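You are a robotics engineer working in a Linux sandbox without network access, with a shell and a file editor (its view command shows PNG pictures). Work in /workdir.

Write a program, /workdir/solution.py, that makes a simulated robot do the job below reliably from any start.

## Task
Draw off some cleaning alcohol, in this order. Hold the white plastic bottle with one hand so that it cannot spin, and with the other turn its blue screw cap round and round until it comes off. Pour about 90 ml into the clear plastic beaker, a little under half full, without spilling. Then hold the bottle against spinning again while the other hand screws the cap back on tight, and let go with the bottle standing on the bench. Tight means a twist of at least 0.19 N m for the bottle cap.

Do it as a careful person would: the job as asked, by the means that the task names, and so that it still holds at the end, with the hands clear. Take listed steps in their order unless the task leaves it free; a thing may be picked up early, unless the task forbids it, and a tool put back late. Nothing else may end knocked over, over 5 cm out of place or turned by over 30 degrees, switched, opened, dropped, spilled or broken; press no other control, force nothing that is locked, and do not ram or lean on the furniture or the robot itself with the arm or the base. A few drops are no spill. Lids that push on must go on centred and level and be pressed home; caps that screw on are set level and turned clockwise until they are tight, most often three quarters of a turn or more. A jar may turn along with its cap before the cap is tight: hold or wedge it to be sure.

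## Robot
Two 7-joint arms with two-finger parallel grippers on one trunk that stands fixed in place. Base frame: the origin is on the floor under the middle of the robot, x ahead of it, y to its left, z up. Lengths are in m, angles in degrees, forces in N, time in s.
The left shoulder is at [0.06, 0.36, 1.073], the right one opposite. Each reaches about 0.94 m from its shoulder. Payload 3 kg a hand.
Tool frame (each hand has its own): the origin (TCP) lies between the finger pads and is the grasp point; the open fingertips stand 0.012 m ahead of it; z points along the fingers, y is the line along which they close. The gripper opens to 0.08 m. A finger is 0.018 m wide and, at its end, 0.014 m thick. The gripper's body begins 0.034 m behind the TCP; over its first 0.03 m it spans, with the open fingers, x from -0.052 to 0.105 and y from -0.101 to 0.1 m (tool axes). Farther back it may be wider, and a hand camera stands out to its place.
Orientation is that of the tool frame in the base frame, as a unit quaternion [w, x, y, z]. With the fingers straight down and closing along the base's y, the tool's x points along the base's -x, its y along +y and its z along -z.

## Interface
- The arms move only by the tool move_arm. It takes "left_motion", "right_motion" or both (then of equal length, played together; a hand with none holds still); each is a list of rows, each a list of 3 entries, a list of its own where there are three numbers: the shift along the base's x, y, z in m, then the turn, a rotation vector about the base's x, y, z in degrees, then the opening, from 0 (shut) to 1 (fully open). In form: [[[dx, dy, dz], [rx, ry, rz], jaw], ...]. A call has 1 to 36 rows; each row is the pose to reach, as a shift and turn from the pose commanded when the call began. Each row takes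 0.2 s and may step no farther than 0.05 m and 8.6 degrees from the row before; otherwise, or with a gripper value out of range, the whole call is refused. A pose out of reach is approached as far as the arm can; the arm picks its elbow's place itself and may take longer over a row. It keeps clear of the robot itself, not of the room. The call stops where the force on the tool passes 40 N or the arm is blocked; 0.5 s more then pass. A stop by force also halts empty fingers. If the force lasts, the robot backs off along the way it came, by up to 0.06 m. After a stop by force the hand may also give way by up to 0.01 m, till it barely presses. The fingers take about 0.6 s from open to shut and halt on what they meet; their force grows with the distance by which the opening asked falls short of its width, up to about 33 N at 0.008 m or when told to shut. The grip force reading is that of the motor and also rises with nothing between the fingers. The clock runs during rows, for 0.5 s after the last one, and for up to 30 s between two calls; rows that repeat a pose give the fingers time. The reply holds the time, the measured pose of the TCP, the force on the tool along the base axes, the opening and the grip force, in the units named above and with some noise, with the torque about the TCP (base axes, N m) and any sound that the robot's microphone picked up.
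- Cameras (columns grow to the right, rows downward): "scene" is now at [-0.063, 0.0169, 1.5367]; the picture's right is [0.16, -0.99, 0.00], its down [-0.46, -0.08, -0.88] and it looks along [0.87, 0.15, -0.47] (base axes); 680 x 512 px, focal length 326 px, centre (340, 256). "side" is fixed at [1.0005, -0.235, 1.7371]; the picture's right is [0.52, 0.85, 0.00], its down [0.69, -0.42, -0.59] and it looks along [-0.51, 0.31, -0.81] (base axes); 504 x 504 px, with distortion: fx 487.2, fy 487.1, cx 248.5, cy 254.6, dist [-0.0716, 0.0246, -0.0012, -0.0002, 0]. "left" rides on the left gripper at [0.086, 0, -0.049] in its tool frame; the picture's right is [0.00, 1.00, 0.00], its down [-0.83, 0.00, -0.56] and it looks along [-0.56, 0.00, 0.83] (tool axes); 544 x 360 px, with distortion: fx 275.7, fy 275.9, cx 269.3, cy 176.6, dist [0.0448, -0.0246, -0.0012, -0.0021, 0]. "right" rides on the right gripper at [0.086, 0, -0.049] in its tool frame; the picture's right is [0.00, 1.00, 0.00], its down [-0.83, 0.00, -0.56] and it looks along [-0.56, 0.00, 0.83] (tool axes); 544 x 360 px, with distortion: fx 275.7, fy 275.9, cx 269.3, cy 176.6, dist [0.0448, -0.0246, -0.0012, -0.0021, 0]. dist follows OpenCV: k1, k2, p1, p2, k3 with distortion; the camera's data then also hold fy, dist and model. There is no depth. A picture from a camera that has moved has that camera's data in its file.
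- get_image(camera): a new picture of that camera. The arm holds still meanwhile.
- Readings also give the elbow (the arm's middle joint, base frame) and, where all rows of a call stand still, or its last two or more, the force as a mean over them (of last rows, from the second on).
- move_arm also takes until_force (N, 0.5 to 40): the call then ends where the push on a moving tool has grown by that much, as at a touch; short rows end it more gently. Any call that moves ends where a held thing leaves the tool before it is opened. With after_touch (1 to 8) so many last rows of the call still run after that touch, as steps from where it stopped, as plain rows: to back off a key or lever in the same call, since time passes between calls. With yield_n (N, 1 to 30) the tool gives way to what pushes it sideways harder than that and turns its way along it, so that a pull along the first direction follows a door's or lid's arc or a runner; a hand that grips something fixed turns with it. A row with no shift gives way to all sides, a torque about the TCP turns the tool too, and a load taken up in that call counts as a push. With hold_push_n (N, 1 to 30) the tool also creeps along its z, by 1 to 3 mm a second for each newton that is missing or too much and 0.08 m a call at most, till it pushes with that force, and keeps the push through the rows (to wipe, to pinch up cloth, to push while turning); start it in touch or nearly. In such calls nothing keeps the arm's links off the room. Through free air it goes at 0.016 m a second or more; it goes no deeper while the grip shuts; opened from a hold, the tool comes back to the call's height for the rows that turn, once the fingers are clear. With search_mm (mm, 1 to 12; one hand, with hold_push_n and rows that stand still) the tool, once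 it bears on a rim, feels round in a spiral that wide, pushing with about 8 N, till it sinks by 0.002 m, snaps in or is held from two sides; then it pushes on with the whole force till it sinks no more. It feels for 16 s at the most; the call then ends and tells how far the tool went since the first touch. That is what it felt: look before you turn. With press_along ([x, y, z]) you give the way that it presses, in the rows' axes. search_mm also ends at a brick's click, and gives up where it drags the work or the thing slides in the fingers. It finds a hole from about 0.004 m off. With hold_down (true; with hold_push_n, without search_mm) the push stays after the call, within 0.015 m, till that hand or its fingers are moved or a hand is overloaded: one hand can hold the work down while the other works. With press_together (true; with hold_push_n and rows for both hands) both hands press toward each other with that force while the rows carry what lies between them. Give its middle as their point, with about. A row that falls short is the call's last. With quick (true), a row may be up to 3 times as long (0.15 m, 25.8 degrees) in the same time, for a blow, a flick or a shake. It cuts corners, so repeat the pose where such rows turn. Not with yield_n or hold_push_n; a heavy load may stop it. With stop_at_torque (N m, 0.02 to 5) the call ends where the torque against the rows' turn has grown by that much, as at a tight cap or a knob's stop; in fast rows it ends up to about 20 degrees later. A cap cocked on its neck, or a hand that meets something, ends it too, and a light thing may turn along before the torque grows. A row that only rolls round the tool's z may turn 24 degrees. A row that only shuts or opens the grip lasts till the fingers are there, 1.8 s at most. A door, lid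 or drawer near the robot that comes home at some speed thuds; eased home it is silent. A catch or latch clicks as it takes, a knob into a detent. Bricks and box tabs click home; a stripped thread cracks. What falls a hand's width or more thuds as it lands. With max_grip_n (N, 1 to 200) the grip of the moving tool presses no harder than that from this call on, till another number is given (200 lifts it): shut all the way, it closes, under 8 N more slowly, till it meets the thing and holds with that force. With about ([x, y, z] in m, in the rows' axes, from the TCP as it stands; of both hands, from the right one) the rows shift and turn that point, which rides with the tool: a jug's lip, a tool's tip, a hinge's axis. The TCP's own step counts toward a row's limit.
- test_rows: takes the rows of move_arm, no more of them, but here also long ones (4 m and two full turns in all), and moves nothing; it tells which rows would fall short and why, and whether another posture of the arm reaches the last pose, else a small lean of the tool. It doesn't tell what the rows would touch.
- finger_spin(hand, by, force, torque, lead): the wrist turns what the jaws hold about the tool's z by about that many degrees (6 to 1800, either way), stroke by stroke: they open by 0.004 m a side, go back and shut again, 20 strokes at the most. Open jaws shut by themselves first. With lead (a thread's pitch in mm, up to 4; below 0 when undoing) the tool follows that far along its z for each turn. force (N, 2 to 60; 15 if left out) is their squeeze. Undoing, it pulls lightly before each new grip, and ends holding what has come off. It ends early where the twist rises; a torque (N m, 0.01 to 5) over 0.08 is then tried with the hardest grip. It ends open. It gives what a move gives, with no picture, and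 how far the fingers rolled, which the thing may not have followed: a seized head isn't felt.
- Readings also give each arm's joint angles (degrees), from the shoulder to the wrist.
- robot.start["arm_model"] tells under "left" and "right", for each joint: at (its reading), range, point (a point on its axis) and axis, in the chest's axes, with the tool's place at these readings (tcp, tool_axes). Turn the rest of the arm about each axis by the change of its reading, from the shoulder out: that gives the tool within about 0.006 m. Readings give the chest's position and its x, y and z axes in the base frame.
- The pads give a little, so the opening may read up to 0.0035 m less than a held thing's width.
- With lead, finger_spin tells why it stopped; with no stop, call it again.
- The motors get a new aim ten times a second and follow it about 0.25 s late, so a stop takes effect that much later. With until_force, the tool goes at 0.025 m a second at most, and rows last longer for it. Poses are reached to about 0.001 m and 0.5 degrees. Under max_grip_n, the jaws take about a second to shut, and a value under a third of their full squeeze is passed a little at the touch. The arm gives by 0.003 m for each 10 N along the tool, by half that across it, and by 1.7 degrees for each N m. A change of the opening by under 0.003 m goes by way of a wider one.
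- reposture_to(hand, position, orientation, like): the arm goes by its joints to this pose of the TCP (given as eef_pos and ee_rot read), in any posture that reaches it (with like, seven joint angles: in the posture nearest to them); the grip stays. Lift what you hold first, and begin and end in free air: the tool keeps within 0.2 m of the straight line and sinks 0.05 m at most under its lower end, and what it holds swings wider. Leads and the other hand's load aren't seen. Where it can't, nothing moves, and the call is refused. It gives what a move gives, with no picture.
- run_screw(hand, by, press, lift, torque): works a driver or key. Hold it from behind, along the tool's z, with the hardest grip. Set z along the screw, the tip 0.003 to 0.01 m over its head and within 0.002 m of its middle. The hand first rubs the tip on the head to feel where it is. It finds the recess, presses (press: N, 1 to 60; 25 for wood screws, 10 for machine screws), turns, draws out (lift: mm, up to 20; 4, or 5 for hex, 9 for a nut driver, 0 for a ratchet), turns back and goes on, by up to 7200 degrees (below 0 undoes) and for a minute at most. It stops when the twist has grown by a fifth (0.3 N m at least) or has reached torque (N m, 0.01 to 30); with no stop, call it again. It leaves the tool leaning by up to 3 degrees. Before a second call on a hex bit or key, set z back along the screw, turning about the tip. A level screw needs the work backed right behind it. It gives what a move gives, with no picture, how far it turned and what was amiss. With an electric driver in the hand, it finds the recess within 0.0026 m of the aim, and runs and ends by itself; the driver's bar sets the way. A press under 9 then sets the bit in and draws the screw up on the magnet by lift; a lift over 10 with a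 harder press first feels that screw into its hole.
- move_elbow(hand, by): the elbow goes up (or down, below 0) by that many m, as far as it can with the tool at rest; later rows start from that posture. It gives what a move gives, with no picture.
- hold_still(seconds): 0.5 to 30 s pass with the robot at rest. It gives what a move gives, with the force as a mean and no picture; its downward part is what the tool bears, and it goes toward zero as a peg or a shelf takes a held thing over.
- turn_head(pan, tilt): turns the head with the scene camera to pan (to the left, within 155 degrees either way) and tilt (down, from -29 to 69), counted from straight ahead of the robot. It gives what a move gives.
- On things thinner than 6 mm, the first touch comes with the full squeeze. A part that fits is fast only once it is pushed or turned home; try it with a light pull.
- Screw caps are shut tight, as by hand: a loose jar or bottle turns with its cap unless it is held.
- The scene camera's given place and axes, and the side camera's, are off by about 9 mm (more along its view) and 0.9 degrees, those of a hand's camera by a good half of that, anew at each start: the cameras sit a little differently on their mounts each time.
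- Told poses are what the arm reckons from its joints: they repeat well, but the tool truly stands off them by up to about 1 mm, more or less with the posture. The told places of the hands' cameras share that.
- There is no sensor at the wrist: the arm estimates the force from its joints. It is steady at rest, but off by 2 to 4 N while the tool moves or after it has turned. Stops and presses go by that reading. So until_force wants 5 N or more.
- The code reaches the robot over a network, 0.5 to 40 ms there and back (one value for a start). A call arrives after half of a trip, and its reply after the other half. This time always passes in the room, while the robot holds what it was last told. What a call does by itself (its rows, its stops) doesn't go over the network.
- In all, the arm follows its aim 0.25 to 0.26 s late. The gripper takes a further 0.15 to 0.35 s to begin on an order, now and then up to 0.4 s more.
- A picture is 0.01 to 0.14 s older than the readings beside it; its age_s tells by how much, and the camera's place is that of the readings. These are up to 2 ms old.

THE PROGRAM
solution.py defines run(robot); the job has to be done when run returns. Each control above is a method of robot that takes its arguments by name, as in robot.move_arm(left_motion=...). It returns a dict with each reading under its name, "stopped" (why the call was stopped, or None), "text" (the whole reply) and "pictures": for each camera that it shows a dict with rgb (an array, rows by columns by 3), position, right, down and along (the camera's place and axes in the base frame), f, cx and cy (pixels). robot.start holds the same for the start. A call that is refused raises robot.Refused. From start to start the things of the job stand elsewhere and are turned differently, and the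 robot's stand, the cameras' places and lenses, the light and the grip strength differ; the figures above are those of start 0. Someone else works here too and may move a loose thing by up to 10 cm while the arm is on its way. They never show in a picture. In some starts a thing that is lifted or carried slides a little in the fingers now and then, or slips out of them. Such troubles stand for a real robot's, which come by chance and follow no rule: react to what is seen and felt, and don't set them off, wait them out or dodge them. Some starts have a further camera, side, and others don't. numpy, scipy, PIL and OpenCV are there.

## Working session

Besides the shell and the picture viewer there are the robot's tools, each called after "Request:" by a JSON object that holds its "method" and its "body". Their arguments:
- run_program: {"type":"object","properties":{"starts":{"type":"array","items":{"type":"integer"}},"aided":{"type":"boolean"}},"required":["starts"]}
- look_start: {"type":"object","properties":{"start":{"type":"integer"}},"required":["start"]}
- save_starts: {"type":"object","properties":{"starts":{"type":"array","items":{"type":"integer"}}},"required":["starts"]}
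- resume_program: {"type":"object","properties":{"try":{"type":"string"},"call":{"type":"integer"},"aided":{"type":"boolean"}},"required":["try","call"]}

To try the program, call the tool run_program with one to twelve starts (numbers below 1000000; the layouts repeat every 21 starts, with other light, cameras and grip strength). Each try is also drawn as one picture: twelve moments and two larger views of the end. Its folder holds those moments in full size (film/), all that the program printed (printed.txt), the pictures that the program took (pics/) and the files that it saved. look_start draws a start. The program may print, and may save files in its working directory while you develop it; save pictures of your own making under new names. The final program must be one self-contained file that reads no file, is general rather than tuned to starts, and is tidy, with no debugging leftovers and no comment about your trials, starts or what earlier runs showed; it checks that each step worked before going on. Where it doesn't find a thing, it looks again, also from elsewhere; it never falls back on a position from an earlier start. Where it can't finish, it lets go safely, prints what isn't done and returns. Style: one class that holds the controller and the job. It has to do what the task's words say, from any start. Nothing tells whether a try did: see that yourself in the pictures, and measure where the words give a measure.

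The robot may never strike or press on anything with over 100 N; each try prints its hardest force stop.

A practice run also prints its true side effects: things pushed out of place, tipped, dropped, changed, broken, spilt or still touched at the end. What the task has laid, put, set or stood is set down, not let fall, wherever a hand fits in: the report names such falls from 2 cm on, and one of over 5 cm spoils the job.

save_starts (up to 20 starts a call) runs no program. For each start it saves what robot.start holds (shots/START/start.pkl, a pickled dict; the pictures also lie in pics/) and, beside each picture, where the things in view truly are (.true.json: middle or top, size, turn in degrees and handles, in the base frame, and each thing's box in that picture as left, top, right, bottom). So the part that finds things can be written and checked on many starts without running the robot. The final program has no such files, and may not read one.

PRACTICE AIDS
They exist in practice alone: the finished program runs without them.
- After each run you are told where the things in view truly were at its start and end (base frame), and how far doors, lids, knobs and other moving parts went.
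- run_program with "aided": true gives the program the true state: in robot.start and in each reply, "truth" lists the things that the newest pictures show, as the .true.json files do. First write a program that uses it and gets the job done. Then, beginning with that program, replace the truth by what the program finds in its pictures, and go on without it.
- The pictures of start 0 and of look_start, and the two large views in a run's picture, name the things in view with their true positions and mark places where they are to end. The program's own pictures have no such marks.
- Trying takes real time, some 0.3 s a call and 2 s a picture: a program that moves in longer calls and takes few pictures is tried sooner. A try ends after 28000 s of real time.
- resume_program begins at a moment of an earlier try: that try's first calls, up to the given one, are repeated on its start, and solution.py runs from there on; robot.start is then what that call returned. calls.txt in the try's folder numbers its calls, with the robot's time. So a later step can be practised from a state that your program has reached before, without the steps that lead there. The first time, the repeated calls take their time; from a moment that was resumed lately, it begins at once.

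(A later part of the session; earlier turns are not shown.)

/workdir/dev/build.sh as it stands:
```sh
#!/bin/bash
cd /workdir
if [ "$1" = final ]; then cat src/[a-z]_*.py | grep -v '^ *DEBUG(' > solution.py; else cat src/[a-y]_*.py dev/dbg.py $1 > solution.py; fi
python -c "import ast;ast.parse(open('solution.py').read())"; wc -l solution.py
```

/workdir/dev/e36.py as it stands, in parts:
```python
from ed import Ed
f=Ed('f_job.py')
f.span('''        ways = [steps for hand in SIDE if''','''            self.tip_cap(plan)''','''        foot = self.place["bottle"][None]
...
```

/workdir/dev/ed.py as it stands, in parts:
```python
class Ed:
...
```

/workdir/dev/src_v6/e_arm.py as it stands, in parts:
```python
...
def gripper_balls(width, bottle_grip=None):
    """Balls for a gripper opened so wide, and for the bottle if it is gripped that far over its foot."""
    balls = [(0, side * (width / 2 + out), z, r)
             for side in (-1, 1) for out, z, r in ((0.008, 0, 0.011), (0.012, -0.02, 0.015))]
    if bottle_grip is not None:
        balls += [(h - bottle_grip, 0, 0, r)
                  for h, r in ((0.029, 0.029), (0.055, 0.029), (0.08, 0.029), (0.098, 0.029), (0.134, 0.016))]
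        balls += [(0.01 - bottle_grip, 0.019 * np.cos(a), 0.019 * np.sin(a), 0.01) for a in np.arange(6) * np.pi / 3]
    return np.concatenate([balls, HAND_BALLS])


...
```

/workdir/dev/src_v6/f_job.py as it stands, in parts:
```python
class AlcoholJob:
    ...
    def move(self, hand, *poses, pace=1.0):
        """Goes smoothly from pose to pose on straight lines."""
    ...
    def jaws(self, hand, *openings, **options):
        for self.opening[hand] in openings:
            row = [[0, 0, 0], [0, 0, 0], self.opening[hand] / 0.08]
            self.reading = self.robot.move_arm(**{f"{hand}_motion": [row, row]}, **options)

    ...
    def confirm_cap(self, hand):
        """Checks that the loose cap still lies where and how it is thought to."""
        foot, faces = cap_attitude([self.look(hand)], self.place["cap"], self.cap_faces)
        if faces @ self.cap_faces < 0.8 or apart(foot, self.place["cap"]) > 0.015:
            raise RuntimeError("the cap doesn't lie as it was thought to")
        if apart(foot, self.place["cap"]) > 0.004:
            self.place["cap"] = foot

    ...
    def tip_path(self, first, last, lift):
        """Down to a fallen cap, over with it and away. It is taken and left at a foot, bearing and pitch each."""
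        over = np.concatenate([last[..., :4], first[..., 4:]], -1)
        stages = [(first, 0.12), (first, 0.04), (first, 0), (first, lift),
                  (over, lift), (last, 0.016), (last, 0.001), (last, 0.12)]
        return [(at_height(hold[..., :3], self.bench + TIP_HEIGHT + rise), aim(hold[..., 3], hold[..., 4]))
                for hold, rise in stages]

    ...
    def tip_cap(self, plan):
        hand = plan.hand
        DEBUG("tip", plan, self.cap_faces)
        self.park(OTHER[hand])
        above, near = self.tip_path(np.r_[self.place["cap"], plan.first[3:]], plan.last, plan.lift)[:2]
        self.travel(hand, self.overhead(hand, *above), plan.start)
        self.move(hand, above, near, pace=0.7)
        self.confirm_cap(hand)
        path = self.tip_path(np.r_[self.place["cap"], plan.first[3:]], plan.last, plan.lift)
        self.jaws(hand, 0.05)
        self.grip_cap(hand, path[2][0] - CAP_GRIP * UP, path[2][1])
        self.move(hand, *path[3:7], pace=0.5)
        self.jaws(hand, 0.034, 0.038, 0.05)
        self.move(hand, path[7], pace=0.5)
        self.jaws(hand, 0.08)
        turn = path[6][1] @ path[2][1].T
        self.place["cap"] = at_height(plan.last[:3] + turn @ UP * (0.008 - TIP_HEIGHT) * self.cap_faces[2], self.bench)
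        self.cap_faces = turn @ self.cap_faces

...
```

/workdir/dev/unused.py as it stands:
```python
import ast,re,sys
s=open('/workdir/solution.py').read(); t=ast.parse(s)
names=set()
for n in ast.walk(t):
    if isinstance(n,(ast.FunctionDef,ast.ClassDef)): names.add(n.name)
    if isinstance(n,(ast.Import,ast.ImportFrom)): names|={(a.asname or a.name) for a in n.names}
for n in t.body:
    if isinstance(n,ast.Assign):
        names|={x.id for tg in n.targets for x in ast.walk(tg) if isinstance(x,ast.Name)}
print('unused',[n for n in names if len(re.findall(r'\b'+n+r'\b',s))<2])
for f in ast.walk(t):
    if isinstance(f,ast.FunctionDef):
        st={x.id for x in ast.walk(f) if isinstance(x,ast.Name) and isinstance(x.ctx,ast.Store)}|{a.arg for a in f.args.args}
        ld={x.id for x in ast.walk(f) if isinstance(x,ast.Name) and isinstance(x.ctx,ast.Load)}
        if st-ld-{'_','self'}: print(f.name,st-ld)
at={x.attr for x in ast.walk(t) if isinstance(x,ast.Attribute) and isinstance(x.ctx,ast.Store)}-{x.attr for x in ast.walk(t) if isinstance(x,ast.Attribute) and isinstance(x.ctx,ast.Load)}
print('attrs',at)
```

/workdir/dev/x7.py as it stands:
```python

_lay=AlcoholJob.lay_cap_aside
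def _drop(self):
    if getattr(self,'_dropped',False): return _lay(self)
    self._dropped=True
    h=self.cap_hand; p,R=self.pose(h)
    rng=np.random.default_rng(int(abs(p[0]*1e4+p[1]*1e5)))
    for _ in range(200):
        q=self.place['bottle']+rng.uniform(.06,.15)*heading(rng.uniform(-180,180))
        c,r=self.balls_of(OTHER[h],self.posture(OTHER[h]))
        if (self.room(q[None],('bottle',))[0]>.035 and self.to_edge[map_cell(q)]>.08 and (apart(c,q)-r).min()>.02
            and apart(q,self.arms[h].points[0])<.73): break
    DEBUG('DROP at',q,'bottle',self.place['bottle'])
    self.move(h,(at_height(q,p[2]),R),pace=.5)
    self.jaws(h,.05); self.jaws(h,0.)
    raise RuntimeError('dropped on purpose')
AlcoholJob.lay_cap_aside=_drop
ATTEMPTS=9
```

View /workdir/runs/039_start117/film.png

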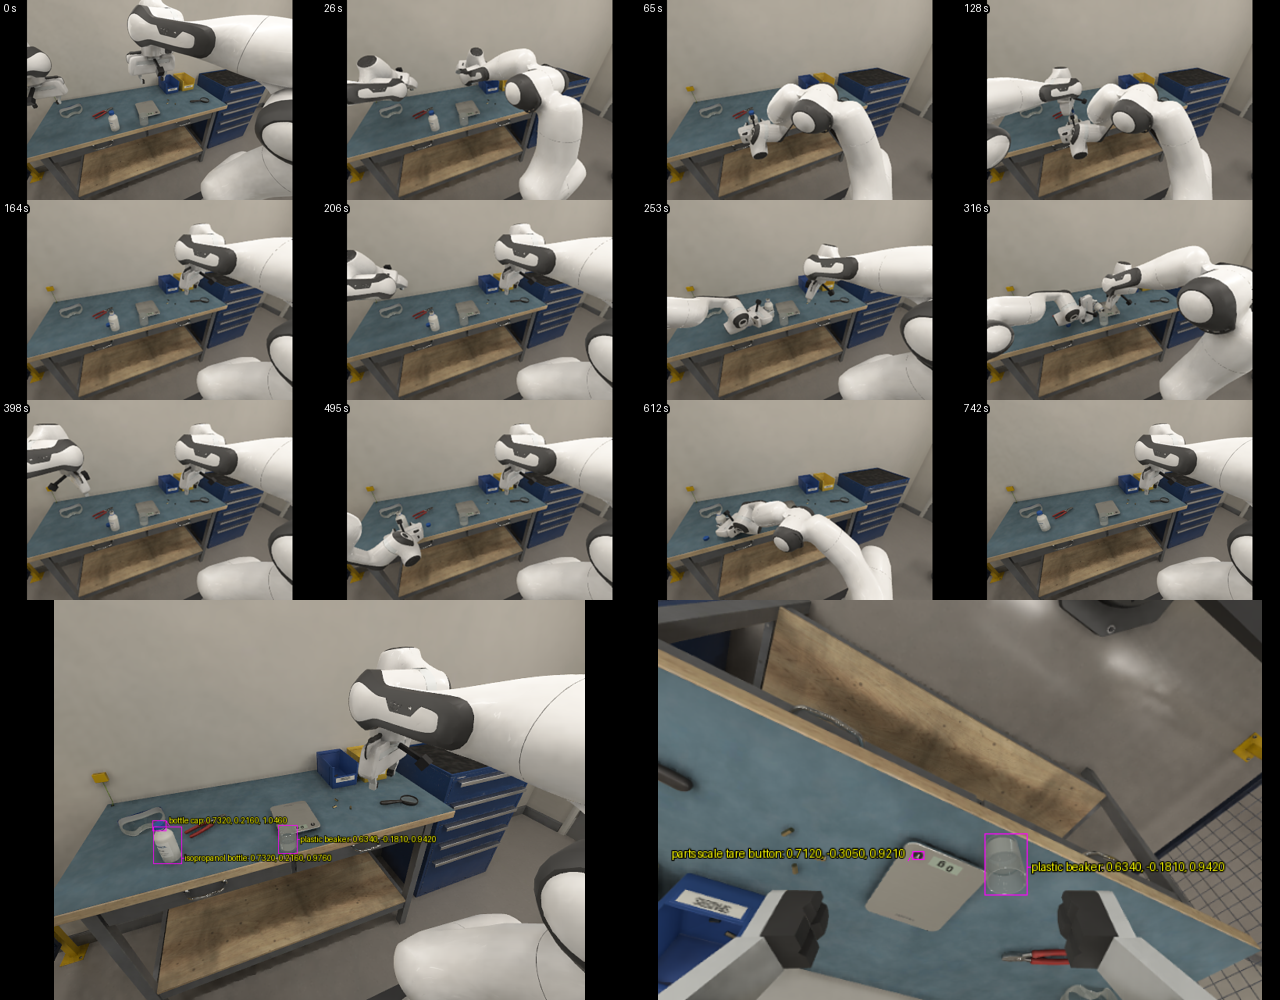

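```bash
cd /workdir/dev && cat ed.py && python - <<'EOF'
from ed import *
e=Ed('f_job.py') if False else None
import re
p='/workdir/src/f_job.py'; s=open(p).read()
old="""        self.move(hand, above, near, pace=0.7)
        self.confirm_cap(hand)
        path = self.tip_path(np.r_[self.place["cap"], plan.first[3:]], plan.last, plan.lift)
        self.jaws(hand, 0.05)
"""
new="""        self.jaws(hand, 0.05)
        self.move(hand, above, near, pace=0.7)
        self.confirm_cap(hand)
        path = self.tip_path(np.r_[self.place["cap"], plan.first[3:]], plan.last, plan.lift)
"""
assert s.count(old)==1; open(p,'w').write(s.replace(old,new))
p='/workdir/src/e_arm.py'; s=open(p).read()
old="((0.008, 0, 0.011), (0.012, -0.02, 0.015))"; new="((0.007, 0.003, 0.013), (0.012, -0.02, 0.015))"
assert s.count(old)==1; open(p,'w').write(s.replace(old,new))
EOF
cd /workdir; cat src/c_vision.py src/d_fit.py
```

```text
class Ed:
    def __init__(s,f): s.f='/workdir/src/'+f; s.s=open(s.f).read()
    def rep(s,a,b):
        assert s.s.count(a)==1,(s.s.count(a),a); s.s=s.s.replace(a,b); open(s.f,'w').write(s.s)
    def span(s,a,b,new):
        assert s.s.count(a)==1,(s.s.count(a),a); i=s.s.index(a); j=len(s.s) if b is None else s.s.index(b,i); s.s=s.s[:i]+new+s.s[j:]; open(s.f,'w').write(s.s)


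# ---------------------------------------------------------------- pictures

def project(view, points):
    """Pixel columns and rows of points in the base frame; far outside for those out of sight."""
    local = ((points - view.position) @ view.axes.T).astype(np.float32)
    depth = np.maximum(local[..., 2], 1e-3)
    x, y = local[..., 0] / depth, local[..., 1] / depth
    r2 = x * x + y * y
    k1, k2, p1, p2 = view.dist[:4].tolist()
    gain = 1 + r2 * (k1 + r2 * k2)
    (fx, _, cx), (_, fy, cy), _ = view.lens.tolist()
    u = fx * (x * gain + 2 * p1 * x * y + p2 * (r2 + 2 * x * x)) + cx
    v = fy * (y * gain + 2 * p2 * x * y + p1 * (r2 + 2 * y * y)) + cy
    return np.where(r2 < 2.0, u, -99), np.where(r2 < 2.0, v, -99)


def pick(image, u, v):
    """The image's values at these columns and rows, NaN outside of it."""
    maps = [np.pad(m.ravel(), (0, -m.size % 1024)).reshape(-1, 1024).astype(np.float32) for m in (u, v)]
    values = cv2.remap(image, *maps, cv2.INTER_LINEAR, borderValue=np.nan)
    return values.reshape(maps[0].size, -1)[:u.size].reshape(u.shape + image.shape[2:])


def sample(view, image, points):
    return pick(image, *project(view, points))


def blur(image, sigma):
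    return cv2.GaussianBlur(image, (0, 0), sigma)


def make_view(hand, picture):
    lens = np.array([[picture["f"], 0, picture["cx"]], [0, picture.get("fy", picture["f"]), picture["cy"]], [0, 0, 1]])
    told = np.array(picture["position"]), np.array([picture["right"], picture["down"], picture["along"]])
    return SimpleNamespace(hand=hand, lens=lens, dist=np.array(picture.get("dist", np.zeros(5))), told=told,
                           position=told[0], axes=told[1], log=np.log(blur(picture["rgb"].astype(np.float32), 0.7) + 6))


def remount(view, mount):
    """Corrects the camera's told place by a shift and a turn in its own axes."""
    position, axes = view.told
    view.position = position + mount[:3] @ axes
    view.axes = Rotation.from_rotvec(mount[3:]).as_matrix() @ axes


def mat_colour(views):
    """The logarithms of the mat's red, green and blue as one camera renders them."""
    middle = choices(np.arange(0.65, 0.96, 0.01), np.arange(-0.3, 0.31, 0.01), [USUAL_BENCH])
    logs = np.array([np.concatenate([sample(view, view.log[..., k].copy(), middle) for view in views])
                     for k in range(3)])
    return (np.nanmedian(logs - logs[1], 1) + np.nanmedian(logs[1])).astype(np.float32)


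def add_colours(view, mat):
    """Colour measures that are 0 on the bench's mat and about 1 on grey, blue and white things."""
    red, green, blue = np.moveaxis(view.log - mat, -1, 0)
    view.grey = np.clip((red - blue) / 0.45, -1.5, 1.5)
    view.blue = np.clip((blue - green) / 0.45, -0.4, 1.0)
    view.haze = np.clip(view.grey / 0.6, -0.3, 1.0)
    view.light = (red + green) / 2
    view.white = np.clip(view.grey, 0, 1) / 2 + np.clip(view.light, -0.3, 1.0) / 2
    view.mat = (np.abs(blur(view.grey, 1.0)) < 0.27) & (np.abs(blur(view.blue, 1.0)) < 0.25)


def mat_texture(view, plane):
    """The mat's fine mottling as seen from straight above, and where it was seen."""
    seen = cv2.erode(view.mat.astype(np.float32), np.ones((7, 7)))
    seen = np.nan_to_num(sample(view, seen, plane))
    light = np.nan_to_num(sample(view, view.light, plane)) * seen
    fine, coarse = (blur(light, s) / (blur(seen, s) + 1e-4) for s in (1.2, 4.0))
    return np.clip(fine - coarse, -0.02, 0.02) * seen, seen


def match_patches(first, second, reach):
    """Pairs of cells at which two top views of the mat show the same patch."""
    (a, seen_a), (b, seen_b), half = first, second, 20
    shared = cv2.blur(seen_a * seen_b, (2 * half + 1, 2 * half + 1))
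    edge = half + reach
    for i, j in product(range(edge, a.shape[0] - edge, 25), range(edge, a.shape[1] - edge, 25)):
        if shared[i, j] < 0.85:
            continue
        fit = cv2.matchTemplate(b[i - edge:i + edge + 1, j - edge:j + edge + 1],
                                a[i - half:i + half + 1, j - half:j + half + 1], cv2.TM_CCOEFF_NORMED)
        k, m = np.unravel_index(fit.argmax(), fit.shape)
        if fit[k, m] > 0.5 and 0 < min(k, m) and max(k, m) < 2 * reach:
            dk, dm = ((t[0] - t[2]) / (2 * (t[0] - 2 * t[1] + t[2]) - 1e-9)
                      for t in (fit[k - 1:k + 2, m], fit[k, m - 1:m + 2]))
            yield (i, j), (i + k + dk - reach, j + m + dm - reach)


def rough_bench_height(views):
    """The height of the plane on which the views agree best about where the mat is."""
    heights = np.arange(0.70, 1.05, 0.01)
    planes = lattice(np.arange(*AREA[0], 0.015), np.arange(*AREA[1], 0.015), heights)
    mats = [sample(view, view.mat.astype(np.float32), planes) for view in views]
    both = sum(np.nansum(a * b, (0, 1)) for a, b in combinations(mats, 2))
    either = sum(np.nansum(a + b - a * b, (0, 1)) for a, b in combinations(mats, 2))
    return heights[np.argmax(both / (either + 1))]


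def calibrate(views):
    """Both hand cameras' mounts and the bench's height, from patches of the mat seen in two views."""
    cell, corner = 0.002, np.array([AREA[0][0], AREA[1][0]])
    unknown = np.r_[np.zeros(12), rough_bench_height(views)]
    spread = np.tile([0.01, 0.01, 0.015, 0.015, 0.015, 0.015], 2)

    def adopt(x):
        for view in views:
            remount(view, x[:6] if view.hand == "left" else x[6:12])

    def ray(view, cells):
        points = np.c_[corner + cell * cells, np.full(len(cells), unknown[12])]
        return (points - view.position) @ view.axes.T

    def land(view, rays, height):
        way = rays @ view.axes
        return view.position[:2] + way[:, :2] * (height - view.position[2]) / way[:, 2:]

    def misfit(x):
        adopt(x)
        gaps = [land(a, ray_a, x[12]) - land(b, ray_b, x[12]) for a, ray_a, b, ray_b in pairs]
        return np.r_[np.concatenate(gaps).ravel() / 0.001, x[:12] / spread]

    for reach in (24, 6):
        plane = lattice(np.arange(*AREA[0], cell), np.arange(*AREA[1], cell), [unknown[12]])[:, :, 0]
        tops = [mat_texture(view, plane) for view in views]
        pairs = []
        for (a, top_a), (b, top_b) in combinations(zip(views, tops), 2):
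            cells = np.array(list(match_patches(top_a, top_b, reach)))
            if len(cells):
                pairs.append((a, ray(a, cells[:, 0]), b, ray(b, cells[:, 1])))
        if len(pairs) < len(views):
            raise RuntimeError("too little of the bench is seen")
        for loss in ("soft_l1", "cauchy"):
            fit = optimize.least_squares(misfit, unknown, loss=loss, x_scale=0.01)
            unknown = fit.x
        adopt(unknown)
        DEBUG("calibrate", len(pairs), len(fit.fun) // 2, np.median(np.abs(fit.fun)).round(2), (unknown * 1000).round(1))
    return {"left": unknown[:6], "right": unknown[6:12]}, unknown[12]


def cover(view, point_sets):
    """Mask of the pixels that the convex hulls of these sets of points cover."""
    mask = np.zeros(view.log.shape[:2], np.uint8)
    for points in point_sets:
        pixels = np.c_[project(view, points)]
        pixels = pixels[pixels[:, 0] != -99]
        if len(pixels) > 2:
            cv2.fillConvexPoly(mask, cv2.convexHull(np.rint(pixels).astype(np.int32)), 1)
    return mask > 0


def finger_mask(view, position, axes, width):
    """Pixels in which a hand's camera sees its own fingers."""
    box = lattice([-0.011, 0.011], [0.0, 1.0], np.linspace(-0.04, 0.012, 8)).reshape(-1, 3)
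    box[:, 1] = width / 2 - 0.002 + box[:, 1] * (0.022 - 0.3 * box[:, 2])
    return cover(view, [position + (box * [1, side, 1]) @ axes.T for side in (-1, 1)])


def shell(part, foot, grown=0.0):
    """Points on the surface of an upright part."""
    around = np.radians(np.arange(0, 360, 20))
    middle = part[1][-1][1] / 2 + part[1][0][1] / 2
    return foot + np.concatenate([np.c_[(r + grown) * np.cos(around), (r + grown) * np.sin(around),
                                        np.full(around.size, h + grown * np.sign(h - middle))] for r, h in part[1]])


def without(view, parts, foot):
    """The view with the pixels of an upright thing hidden."""
    mask = cover(view, [shell(part, foot, 0.004) for part in parts])
    return SimpleNamespace(**{**vars(view), "hidden": view.hidden | mask})


def outline(eye, profile, feet, axes, steps):
    """The right and left halves of a profile's outline seen from eye, for each foot and axis."""
    r, h = np.array(profile).T
    height = np.sum((eye - feet) * axes, -1, keepdims=True)
    toward = eye - feet - height * axes
    distance = np.linalg.norm(toward, axis=-1, keepdims=True) + 1e-9
    slope = np.diff(r) / (np.diff(h) + 1e-7)
    grazing = np.arccos(np.clip((r[:-1] + slope * (height - h[:-1])) / distance, -1, 1))
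    knots = 2 * len(slope)
    along = np.arange(steps * (r[0] == 0), steps * (knots - 1 - (r[-1] == 0)) + 1) / steps
    mix = np.maximum(1 - np.abs(np.arange(knots)[:, None] - along), 0)
    angle = (np.repeat(grazing, 2, -1) @ mix)[..., None]
    r, h = ((np.repeat(x, 2)[1:-1] @ mix)[:, None] for x in (r, h))
    front = (toward / distance)[:, None]
    middle = feet[:, None] + h * axes[:, None] + r * np.cos(angle) * front
    wing = r * np.sin(angle) * np.cross(axes[:, None], front)
    return np.stack([middle + wing, (middle - wing)[:, ::-1]], 1)


def outline_score(views, parts, feet, axes, grain):
    """How clearly the views show the parts' outlines at each pose, to within about grain metres."""
    axes = np.broadcast_to(axes, feet.shape)
    scores = []
    for colour, profile in parts:
        total, seen = np.zeros(len(feet)), np.zeros(len(feet))
        for view in views:
            distance = np.linalg.norm(np.median(feet, 0) + axes[0] * profile[-1][1] - view.position)
            gap = float(np.clip(grain * view.lens[0, 0] / distance, 1.5, 12))
            image = blur(getattr(view, colour), gap / 2)
            image[view.hidden] = np.nan
            u, v = project(view, outline(view.position, profile, feet, axes, 3 if len(feet) > 1500 else 8))
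            du, dv = np.diff(u), np.diff(v)
            length = np.hypot(du, dv) + 1e-6
            u, v = u[..., 1:] - du / 2, v[..., 1:] - dv / 2
            inner, outer = (pick(image, u + k * dv / length, v - k * du / length) for k in (gap, -gap))
            if colour == "log":
                step = 1 - 0.3 / (0.3 + np.linalg.norm(inner - outer, axis=-1))
            else:
                step = np.clip(inner - outer, -0.2, 0.8)
            length = np.where(length < 150, length, 0)
            weight = length / (length.sum((1, 2), keepdims=True) + 1e-6) * np.isfinite(step)
            total += np.nansum(weight * step, (1, 2))
            seen += weight.sum((1, 2))
        scores.append(total / np.maximum(seen, 0.5 * min(len(views), 6)))
    return np.mean(scores, 0)


def climb(score, guesses, steps, grain):
    """Refines the best few distinct guesses on ever finer lattices. Gives the winner and its score."""
    offsets = choices(*[[0, -step, step] if step else [0] for step in steps])
    guesses, found = guesses[np.argsort(-score(guesses, grain))], []
    while len(guesses) and len(found) < 5:
        found.append(guesses[0])
        guesses = guesses[np.any(np.abs(guesses - guesses[0]) > 2.5 * np.array(steps), 1)]
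    found, shrink = np.array(found), 1.0
    while grain * shrink > 0.0001:
        shrink *= 0.86
        near = found[:, None] + offsets * shrink
        fits = score(near.reshape(-1, len(steps)), grain * shrink).reshape(len(found), -1)
        found = near[np.arange(len(found)), fits.argmax(1)]
    best = max(found, key=lambda one: score(one[None], grain / 4)[0])
    return best, float(score(best[None], 0.002)[0])


def find(views, parts, centre, radius, free_height=False):
    """The foot of the upright thing made of these parts within radius of centre, and how well it fits."""
    grain = float(np.clip(radius / 14, 0.002, 0.008))
    span = np.arange(-radius, radius + 1e-6, grain)
    feet = centre + lattice(span, span, span[::2] if free_height else [0.0]).reshape(-1, 3)
    if len(feet) > 2500:
        colour, profile = parts[-1]
        core = [sample(view, getattr(view, colour), feet + UP * (profile[0][1] + profile[-1][1]) / 2) for view in views]
        core = np.nansum(core, 0) / (np.isfinite(core).sum(0) + 1)
        feet = feet[core >= min(core.max(), 0.2)]
    return climb(lambda x, g: outline_score(views, parts, x, UP, g), feet, [grain, grain, grain * free_height], grain)


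def held_lie(view, parts, expected, guesses):
    """The lie of the parts in the hand that took this view, and how well it fits. It leans only if the guesses do."""
    def score(lies, grain):
        return outline_score([view], parts, *stance(view.tool, lies), grain)

    steps = np.array([0.003, 0.001, 0.003, min(0.06, np.ptp(guesses[:, 3]))])
    elsewhere = climb(score, guesses, steps, 0.003)[0]
    lies = np.array([climb(score, lie[None], steps / 2, 0.0015)[0] for lie in (expected, elsewhere)])
    fits = score(lies, 0.0008)
    best = int(fits[1] > fits[0] + 0.06)
    return lies[best], fits[best]


def cap_rise(views, foot, grain):
    """How far above its seat the cap is on a standing bottle, and how clearly it shows there."""
    rises = np.arange(-0.002, 0.015, 0.0002)
    scores = outline_score(views, (CAP_ON,), foot + rises[:, None] * UP, UP, grain)
    return rises[scores.argmax()], scores.max()


def hollowness(views, centre, way):
    """Above 0 if the cap's end that faces this way shows a bright rim round a darker hollow; 0 if it isn't seen."""
    across = Rotation.from_rotvec(np.outer(np.radians(np.arange(0, 360, 10)), way)).apply(heading(bearing_of(way) + 90))
    end, signs = centre + 0.008 * way, []
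    for view in views:
        blue = np.where(view.hidden, np.nan, view.log[..., 2])
        rim, inside = (sample(view, blue, end + r * across) for r in (0.0147, 0.01))
        if unit(view.position - end) @ way > 0.4 and np.isfinite(rim - inside).mean() > 0.7:
            signs.append(np.nanmedian(rim - inside) - 0.08)
    return sum(signs)


def cap_attitude(views, foot, expected):
    """The foot of a loose cap that lies about here, on an end or on its side, and the way its open end faces."""
    def on_side(lies, grain):
        ways = heading(lies[:, 2])
        return outline_score(views, (CAP,), at_height(lies, foot[2] + 0.016) - 0.008 * ways, ways, grain)

    near = np.arange(-0.015, 0.0151, 0.003)
    guesses = choices(foot[0] + near, foot[1] + near, np.arange(0, 180, 15))
    lie, side_fit = climb(on_side, guesses, [0.003, 0.003, 15], 0.003)
    flat, flat_fit = find(views, (CAP,), foot, 0.02)
    DEBUG("attitude", flat, flat_fit, lie, side_fit)
    if max(flat_fit, side_fit) < 0.37:
        raise RuntimeError("the cap isn't seen lying on the bench")
    foot, axis, half = (flat, UP, 0.008) if flat_fit > side_fit else (at_height(lie, foot[2]), heading(lie[2]), 0.016)
    DEBUG("hollow", [hollowness(views, foot + half * UP, way) for way in (axis, -axis)])
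    return foot, max((-axis, axis), key=lambda way: hollowness(views, foot + half * UP, way) + 0.05 * way @ expected)


def map_cell(points):
    """Indices of points in the bench map; those beyond it get its border."""
    return tuple(np.rint((np.clip(points[..., k], low, high - CELL) - low) / CELL).astype(int)
                 for k, (low, high) in enumerate(AREA))


def map_bench(views, bench):
    """Which cells belong to the bench's top, and the height to allow for what lies on each."""
    planes = lattice(*(np.arange(low, high - 1e-6, CELL) for low, high in AREA), bench + np.array([0, 0.008, 0.02]))
    shown = np.array([sample(view, np.where(view.hidden, np.nan, view.mat).astype(np.float32), planes)
                      for view in views])
    seen, as_mat = np.isfinite(shown).sum(0), np.nansum(shown, 0)
    labels, _ = ndimage.label(ndimage.binary_opening((as_mat > 0.3 * seen)[..., 0], iterations=3))
    mat_cells = np.argwhere(labels == 1 + np.argmax(np.bincount(labels.ravel(), minlength=2)[1:]))
    hull = cv2.convexHull(mat_cells[:, ::-1].astype(np.int32))
    top = cv2.fillConvexPoly(np.zeros(labels.shape, np.uint8), hull, 1) > 0
    inside = ndimage.binary_erosion(top, iterations=5)
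    taken = inside & ((as_mat < 0.25 * seen) & (seen > 1)).any(-1)
    # The views agree about the mat round a flat thing, while a tall one hides another part of it in each.
    hides_mat = (seen - as_mat > 0.9)[..., 1]
    labels, count = ndimage.label(ndimage.binary_dilation(taken, iterations=2))
    around = inside & ~ndimage.binary_dilation(taken, iterations=3)
    heights = np.zeros(top.shape)
    for label in range(1, count + 1):
        thing = taken & (labels == label)
        belt = around & ndimage.binary_dilation(thing, iterations=6)
        DEBUG("thing", np.argwhere(thing).mean(0) * CELL + [AREA[0][0], AREA[1][0]], thing.sum(), round(hides_mat[belt].mean(), 2))
        heights[thing] = TALL if hides_mat[belt].sum() > 0.14 * belt.sum() and thing.sum() > 60 else FLAT
    heights[~top & (np.arange(len(top))[:, None] > mat_cells[:, 0].mean())] = TALL
    return top, heights


def liquid_ml(view, foot):
    """What the beaker holds, by the liquid's edge on its near wall: a dark line over a brighter band."""
    toward = view.position - foot
    heights = np.arange(0.008, 0.072, 0.00025)
    around = np.arctan2(toward[1], toward[0]) + np.radians(np.arange(-46, 47, 2))
    wall = foot + heights[:, None, None] * UP + BEAKER_BORE * np.c_[np.cos(around), np.sin(around), 0 * around]
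    light = np.nan_to_num(sample(view, view.light, wall))
    gap = int(round(2.5 * np.linalg.norm(toward) / view.lens[0, 0] / 0.00025))
    below, line, above = light[:-2 * gap], light[gap:-gap], light[2 * gap:]
    strength = np.percentile(ndimage.uniform_filter1d(0.7 * below + 0.3 * above - line, 7, axis=1), 35, axis=1)
    amounts = ML_PER_METRE * (heights[gap:-gap] - BEAKER_FLOOR)
    # The beaker's floor and rim make such lines too, so more is asked of those near them.
    clearness = strength - np.interp(amounts, [5, 6, 25, 115, 130], [1, 0.016, 0.02, 0.02, 0.035])
    DEBUG("level", heights[gap + clearness.argmax()], strength[clearness.argmax()], round(amounts[clearness.argmax()] * (clearness.max() > 0)))
    return amounts[clearness.argmax()] if clearness.max() > 0 else 0.0
```

```bash
cd /workdir && dev/build.sh dev/x7.py && (timeout 560 python dev/fuzz3.py 1 2 3 4 5 6 7 8 > dev/o1.txt 2>&1 & timeout 560 python dev/fuzz.py 101 102 103 104 105 106 107 108 109 > dev/o2.txt 2>&1; wait); cat dev/o1.txt dev/o2.txt
```

```text
1572 solution.py
seed 1 start1 ml 90 faults 0 0 ok
seed 2 start11 ml 90 faults 0 0 ok
seed 3 start12 ml 90 faults 0 1 ok
seed 4 start16 ml 90 faults 0 1 ok
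seed 5 start2 ml 90 faults 0 0 ok
seed 6 start29 ml 90 faults 0 0 ok
seed 7 start3 ml 90 faults 0 0 ok
seed 8 start4 ml 90 faults 0 0 ok
seed 101 start2 ml 90 faults 0 ok
seed 102 start29 ml 90 faults 0 ok
seed 103 start3 ml 90 faults 1 ok
seed 104 start4 ml 90 faults 0 ok
seed 105 start6 ml 90 faults 0 ok
seed 106 start7 ml 90 faults 1 ok
seed 107 start8 ml 90 faults 3 ok
seed 108 start0 ml 90 faults 0 ok
seed 109 start1 ml 90 faults 3 ok
```

```bash
cd /workdir && dev/build.sh final && awk 'length>120' solution.py; python dev/unused.py; grep -n -E 'DEBUG|open\(|pickle|truth|import ' solution.py; md5sum solution.py; cp solution.py dev/final_a.py; cat src/b_geom.py src/z_run.py
```

```text
1491 solution.py
unused ['__init__']
attrs {'haze', 'white'}
2:from contextlib import suppress
3:from itertools import combinations, product
4:from types import SimpleNamespace
6:import cv2
7:import numpy as np
8:from scipy import ndimage, optimize
9:from scipy.spatial.transform import Rotation
7a74c30238770c91de2e92435b2056e9  solution.py


# ---------------------------------------------------------------- geometry

def unit(v):
    return v / np.maximum(np.linalg.norm(v, axis=-1, keepdims=True), 1e-9)


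def aim(bearing, pitch, roll=0.0):
    """Tool axes with the fingers at this bearing and pitch (down); at roll 0 the camera is on top."""
    angles = np.stack(np.broadcast_arrays(bearing, 90.0 + np.asarray(pitch), 180.0 + np.asarray(roll)), -1)
    return Rotation.from_euler("ZYZ", angles, degrees=True).as_matrix()


def turn_between(start, end):
    """Rotation vector (radians, base axes) that takes one set of axes to another."""
    return Rotation.from_matrix(end @ np.swapaxes(start, -1, -2)).as_rotvec()


def lattice(*axes):
    return np.stack(np.meshgrid(*axes, indexing="ij"), -1)


def choices(*axes):
    """All combinations of these values, one a row; an axis may itself consist of rows."""
    return np.array([np.hstack(row) for row in product(*axes)], float)


def bearing_of(way):
    return np.degrees(np.arctan2(way[..., 1], way[..., 0]))


def heading(bearing):
    return aim(bearing, 0.0)[..., 2]


def at_height(position, z):
    return position * [1, 1, 0] + np.asarray(z)[..., None] * UP


def apart(a, b):
    """Distance along the bench."""
    return np.linalg.norm((a - b)[..., :2], axis=-1)


def mirrored(hand, pose):
    """The pose of either hand for (x, y, z, bearing, pitch, roll) of the left one."""
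    x, y, z, bearing, pitch, roll = pose
    return np.array([x, SIDE[hand] * y, z]), aim(SIDE[hand] * bearing, pitch, SIDE[hand] * roll)


def run(robot):
    AlcoholJob(robot).run()
```

Request:
{"method": "run_program", "body": {"starts": [179,180,181,182,183,184,185,186,187,188,189,190]}}

```text
start 179: the program ran to its end; ended at 669 s after 371 calls; force stops 0; side effects: none; picture: runs/040_start179/film.png
truly, at the start (base frame, m): isopropanol bottle middle [0.859, -0.056, 0.976], turned 147.0 degrees; plastic beaker middle [0.734, 0.038, 0.942], turned 136.0 degrees; parts scale tare button middle [0.662, -0.255, 0.921], slid to -0.0 (shut 0.0, open 0.002); parts scale middle [0.748, -0.2, 0.911], turned -90.0 degrees; bottle cap middle [0.859, -0.056, 1.045], turned 147.0 degrees
truly, at the end (base frame, m): isopropanol bottle middle [0.624, -0.025, 0.976], turned 173.0 degrees; plastic beaker middle [0.734, 0.038, 0.942], turned 136.0 degrees; parts scale tare button middle [0.662, -0.255, 0.921], slid to -0.0 (shut 0.0, open 0.002)
truly, parts that move: parts scale tare button slides from 0 (shut) to 2 (open) mm: -0 at the start, -0 to -0 on the way, -0 at the end; left rework bench drawer slides from 0 (shut) to 415 (open) mm: 0 at the start, 0 to 0 on the way, 0 at the end; right rework bench drawer slides from 0 (shut) to 415 (open) mm: 0 at the start, 0 to 0 on the way, 0 at the end
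Setback: the bottle has slid in the fingers
Setback: the bottle has slid in the fingers
Done: about 92 ml are in the beaker and the cap is tight.

start 180: the program ran to its end; ended at 437 s after 228 calls; force stops 0; side effects: none; picture: runs/040_start180/film.png
truly, at the start (base frame, m): isopropanol bottle middle [0.657, 0.022, 0.976], turned -172.0 degrees; plastic beaker middle [0.634, -0.181, 0.942], turned -112.0 degrees; bottle cap middle [0.657, 0.022, 1.045], turned -172.0 degrees; parts scale tare button middle [0.712, -0.305, 0.921], slid to -0.0 (shut 0.0, open 0.002); parts scale middle [0.798, -0.25, 0.911], turned -90.0 degrees; pliers middle [0.878, 0.095, 0.91], turned -60.0 degrees
truly, at the end (base frame, m): isopropanol bottle middle [0.658, 0.022, 0.976], turned -172.0 degrees; plastic beaker middle [0.634, -0.181, 0.942], turned -113.0 degrees
truly, parts that move: parts scale tare button slides from 0 (shut) to 2 (open) mm: -0 at the start, -0 to -0 on the way, -0 at the end; left rework bench drawer slides from 0 (shut) to 415 (open) mm: 0 at the start, 0 to 0 on the way, 0 at the end; right rework bench drawer slides from 0 (shut) to 415 (open) mm: 0 at the start, 0 to 0 on the way, 0 at the end
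Done: about 91 ml are in the beaker and the cap is tight.

start 181: the program ran to its end; ended at 786 s after 414 calls; force stops 0; side effects: none; picture: runs/040_start181/film.png
truly, at the start (base frame, m): isopropanol bottle middle [0.715, -0.032, 0.976], turned -116.0 degrees; plastic beaker middle [0.746, 0.117, 0.942], turned -105.0 degrees; bottle cap middle [0.715, -0.032, 1.045], turned -116.0 degrees; parts scale tare button middle [0.712, -0.305, 0.921], slid to -0.0 (shut 0.0, open 0.002)
truly, at the end (base frame, m): isopropanol bottle middle [0.715, -0.028, 0.976], turned -109.0 degrees; plastic beaker middle [0.746, 0.117, 0.942], turned -105.0 degrees
truly, parts that move: parts scale tare button slides from 0 (shut) to 2 (open) mm: -0 at the start, -0 to -0 on the way, -0 at the end; left rework bench drawer slides from 0 (shut) to 415 (open) mm: 0 at the start, 0 to 0 on the way, 0 at the end; right rework bench drawer slides from 0 (shut) to 415 (open) mm: 0 at the start, 0 to 0 on the way, 0 at the end
Setback: the bottle has slid in the fingers
Setback: the right hand didn't get there (stopped in row 16 (right hand): the held thing left the tool; the commanded pose is now the measured one)
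Done: about 89 ml are in the beaker and the cap is tight.

start 182: the program ran to its end; ended at 448 s after 228 calls; force stops 0; side effects: none; picture: runs/040_start182/film.png
truly, at the start (base frame, m): isopropanol bottle middle [0.664, 0.297, 0.976], turned -141.0 degrees; plastic beaker middle [0.797, -0.107, 0.942], turned -139.0 degrees; bottle cap middle [0.664, 0.297, 1.045], turned -141.0 degrees; parts scale tare button middle [0.662, -0.305, 0.921], slid to -0.0 (shut 0.0, open 0.002); parts scale middle [0.748, -0.25, 0.911], turned -90.0 degrees
truly, at the end (base frame, m): isopropanol bottle middle [0.662, 0.299, 0.976], turned -142.0 degrees; plastic beaker middle [0.797, -0.107, 0.942], turned -139.0 degrees; bottle cap middle [0.662, 0.299, 1.046], turned -37.0 degrees; parts scale tare button middle [0.662, -0.305, 0.921], slid to -0.0 (shut 0.0, open 0.002)
truly, parts that move: parts scale tare button slides from 0 (shut) to 2 (open) mm: -0 at the start, -0 to -0 on the way, -0 at the end; left rework bench drawer slides from 0 (shut) to 415 (open) mm: 0 at the start, 0 to 0 on the way, 0 at the end
Done: about 92 ml are in the beaker and the cap is tight.

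start 183: the program ran to its end; ended at 561 s after 286 calls; force stops 0; side effects: none; picture: runs/040_start183/film.png
truly, at the start (base frame, m): isopropanol bottle middle [0.629, 0.296, 0.976], turned -132.0 degrees; plastic beaker middle [0.835, -0.03, 0.942], turned 6.0 degrees; bottle cap middle [0.629, 0.296, 1.045], turned -132.0 degrees
truly, at the end (base frame, m): isopropanol bottle middle [0.622, 0.29, 0.976], turned -131.0 degrees; plastic beaker middle [0.835, -0.03, 0.942], turned 6.0 degrees; bottle cap middle [0.622, 0.29, 1.046], turned 2.0 degrees
truly, parts that move: left rework bench drawer slides from 0 (shut) to 415 (open) mm: 0 at the start, 0 to 0 on the way, 0 at the end; parts scale tare button slides from 0 (shut) to 2 (open) mm: -0 at the start, -0 to -0 on the way, -0 at the end; right rework bench drawer slides from 0 (shut) to 415 (open) mm: 0 at the start, 0 to 0 on the way, 0 at the end
Setback: it found no way there; nothing moved
Done: about 91 ml are in the beaker and the cap is tight.

start 184: the program ran to its end; ended at 507 s after 263 calls; force stops 0; side effects: none; picture: runs/040_start184/film.png
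truly, at the start (base frame, m): isopropanol bottle middle [0.776, -0.051, 0.976], turned -49.0 degrees; plastic beaker middle [0.955, -0.205, 0.942], turned -179.0 degrees; parts scale tare button middle [0.662, -0.305, 0.921], slid to -0.0 (shut 0.0, open 0.002); bottle cap middle [0.776, -0.051, 1.045], turned -49.0 degrees; parts scale middle [0.748, -0.25, 0.911], turned -90.0 degrees
truly, at the end (base frame, m): isopropanol bottle middle [0.651, 0.03, 0.976], turned -43.0 degrees; plastic beaker middle [0.955, -0.205, 0.942], turned -179.0 degrees; parts scale tare button middle [0.662, -0.305, 0.921], slid to -0.0 (shut 0.0, open 0.002)
truly, parts that move: parts scale tare button slides from 0 (shut) to 2 (open) mm: -0 at the start, -0 to -0 on the way, -0 at the end; left rework bench drawer slides from 0 (shut) to 415 (open) mm: 0 at the start, 0 to 0 on the way, 0 at the end; right rework bench drawer slides from 0 (shut) to 415 (open) mm: 0 at the start, 0 to 0 on the way, 0 at the end
Done: about 92 ml are in the beaker and the cap is tight.

start 185: the program ran to its end; ended at 581 s after 307 calls; force stops 0; side effects: none; picture: runs/040_start185/film.png
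truly, at the start (base frame, m): isopropanol bottle middle [0.878, 0.113, 0.976], turned -80.0 degrees; plastic beaker middle [0.768, -0.042, 0.942], turned 98.0 degrees; bottle cap middle [0.878, 0.113, 1.045], turned -80.0 degrees
truly, at the end (base frame, m): isopropanol bottle middle [0.709, 0.091, 0.976], turned -91.0 degrees; plastic beaker middle [0.768, -0.042, 0.942], turned 98.0 degrees
truly, parts that move: left rework bench drawer slides from 0 (shut) to 415 (open) mm: 0 at the start, 0 to 0 on the way, 0 at the end; parts scale tare button slides from 0 (shut) to 2 (open) mm: -0 at the start, -0 to -0 on the way, -0 at the end
Setback: the bottle has slid in the fingers
Done: about 94 ml are in the beaker and the cap is tight.

start 186: the program ran to its end; ended at 485 s after 265 calls; force stops 0; side effects: none; picture: runs/040_start186/film.png
truly, at the start (base frame, m): isopropanol bottle middle [0.792, 0.237, 0.976], turned 49.0 degrees; plastic beaker middle [0.79, -0.065, 0.942], turned -11.0 degrees; parts scale tare button middle [0.712, -0.305, 0.921], slid to -0.0 (shut 0.0, open 0.002); parts scale middle [0.798, -0.25, 0.911], turned -90.0 degrees; bottle cap middle [0.792, 0.237, 1.045], turned 49.0 degrees
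truly, at the end (base frame, m): isopropanol bottle middle [0.709, 0.174, 0.976], turned 40.0 degrees; plastic beaker middle [0.79, -0.065, 0.942], turned -11.0 degrees; bottle cap middle [0.709, 0.174, 1.046], turned -144.0 degrees; parts scale tare button middle [0.712, -0.305, 0.921], slid to -0.0 (shut 0.0, open 0.002)
truly, parts that move: parts scale tare button slides from 0 (shut) to 2 (open) mm: -0 at the start, -0 to -0 on the way, -0 at the end; left rework bench drawer slides from 0 (shut) to 415 (open) mm: 0 at the start, 0 to 0 on the way, 0 at the end
Done: about 91 ml are in the beaker and the cap is tight.

start 187: the program ran to its end; ended at 449 s after 221 calls; force stops 0; side effects: none; picture: runs/040_start187/film.png
truly, at the start (base frame, m): isopropanol bottle middle [0.724, 0.234, 0.976], turned 9.0 degrees; plastic beaker middle [0.682, 0.055, 0.942], turned -77.0 degrees; parts scale tare button middle [0.712, -0.255, 0.921], slid to -0.0 (shut 0.0, open 0.002); bottle cap middle [0.724, 0.234, 1.045], turned 9.0 degrees; parts scale middle [0.798, -0.2, 0.911], turned -90.0 degrees
truly, at the end (base frame, m): isopropanol bottle middle [0.725, 0.233, 0.976], turned 10.0 degrees; plastic beaker middle [0.682, 0.055, 0.942], turned -77.0 degrees; bottle cap middle [0.725, 0.233, 1.046], turned -174.0 degrees
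truly, parts that move: parts scale tare button slides from 0 (shut) to 2 (open) mm: -0 at the start, -0 to -0 on the way, -0 at the end; left rework bench drawer slides from 0 (shut) to 415 (open) mm: 0 at the start, 0 to 0 on the way, 0 at the end
Done: about 89 ml are in the beaker and the cap is tight.

start 188: the program ran to its end; ended at 438 s after 219 calls; force stops 0; side effects: none; picture: runs/040_start188/film.png
truly, at the start (base frame, m): isopropanol bottle middle [0.707, 0.057, 0.976], turned -180.0 degrees; plastic beaker middle [0.828, -0.001, 0.942], turned -85.0 degrees; bottle cap middle [0.707, 0.057, 1.045], turned -180.0 degrees; parts scale tare button middle [0.662, -0.255, 0.921], slid to -0.0 (shut 0.0, open 0.002)
truly, at the end (base frame, m): isopropanol bottle middle [0.709, 0.057, 0.976], turned 178.0 degrees; plastic beaker middle [0.828, -0.001, 0.942], turned -85.0 degrees; parts scale tare button middle [0.662, -0.255, 0.921], slid to -0.0 (shut 0.0, open 0.002)
truly, parts that move: parts scale tare button slides from 0 (shut) to 2 (open) mm: -0 at the start, -0 to -0 on the way, -0 at the end; left rework bench drawer slides from 0 (shut) to 415 (open) mm: 0 at the start, 0 to 0 on the way, 0 at the end; right rework bench drawer slides from 0 (shut) to 415 (open) mm: 0 at the start, 0 to 0 on the way, 0 at the end
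Done: about 91 ml are in the beaker and the cap is tight.

start 189: the program ran to its end; ended at 453 s after 232 calls; force stops 0; side effects: none; picture: runs/040_start189/film.png
truly, at the start (base frame, m): isopropanol bottle middle [0.61, 0.19, 0.976], turned 91.0 degrees; plastic beaker middle [0.827, -0.106, 0.942], turned -100.0 degrees; bottle cap middle [0.61, 0.19, 1.045], turned 91.0 degrees; parts scale tare button middle [0.662, -0.305, 0.921], slid to -0.0 (shut 0.0, open 0.002); parts scale middle [0.748, -0.25, 0.911], turned -90.0 degrees
truly, at the end (base frame, m): isopropanol bottle middle [0.609, 0.19, 0.976], turned 91.0 degrees; plastic beaker middle [0.827, -0.106, 0.942], turned -100.0 degrees; bottle cap middle [0.609, 0.19, 1.046], turned -104.0 degrees; parts scale tare button middle [0.662, -0.305, 0.921], slid to -0.0 (shut 0.0, open 0.002)
truly, parts that move: parts scale tare button slides from 0 (shut) to 2 (open) mm: -0 at the start, -0 to -0 on the way, -0 at the end; left rework bench drawer slides from 0 (shut) to 415 (open) mm: 0 at the start, 0 to 0 on the way, 0 at the end; right rework bench drawer slides from 0 (shut) to 415 (open) mm: 0 at the start, 0 to 0 on the way, 0 at the end
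Done: about 92 ml are in the beaker and the cap is tight.

start 190: the program ran to its end; ended at 447 s after 231 calls; force stops 0; side effects: none; picture: runs/040_start190/film.png
truly, at the start (base frame, m): isopropanol bottle middle [0.637, 0.166, 0.976], turned 14.0 degrees; plastic beaker middle [0.913, -0.151, 0.942], turned 69.0 degrees; bottle cap middle [0.637, 0.166, 1.045], turned 14.0 degrees; parts scale tare button middle [0.662, -0.255, 0.921], slid to -0.0 (shut 0.0, open 0.002); parts scale middle [0.748, -0.2, 0.911], turned -90.0 degrees; brass spacer middle [0.771, -0.4, 0.906], turned 15.0 degrees; brass spacer middle [0.737, -0.465, 0.906], turned 62.0 degrees; brass spacer middle [0.822, -0.432, 0.906], turned 109.0 degrees
truly, at the end (base frame, m): isopropanol bottle middle [0.637, 0.17, 0.976], turned 16.0 degrees; plastic beaker middle [0.913, -0.151, 0.942], turned 69.0 degrees; bottle cap middle [0.637, 0.17, 1.046], turned 176.0 degrees; parts scale tare button middle [0.662, -0.255, 0.921], slid to -0.0 (shut 0.0, open 0.002)
truly, parts that move: parts scale tare button slides from 0 (shut) to 2 (open) mm: -0 at the start, -0 to -0 on the way, -0 at the end; left rework bench drawer slides from 0 (shut) to 415 (open) mm: 0 at the start, 0 to 0 on the way, 0 at the end; right rework bench drawer slides from 0 (shut) to 415 (open) mm: 0 at the start, 0 to 0 on the way, 0 at the end
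Done: about 89 ml are in the beaker and the cap is tight.
```

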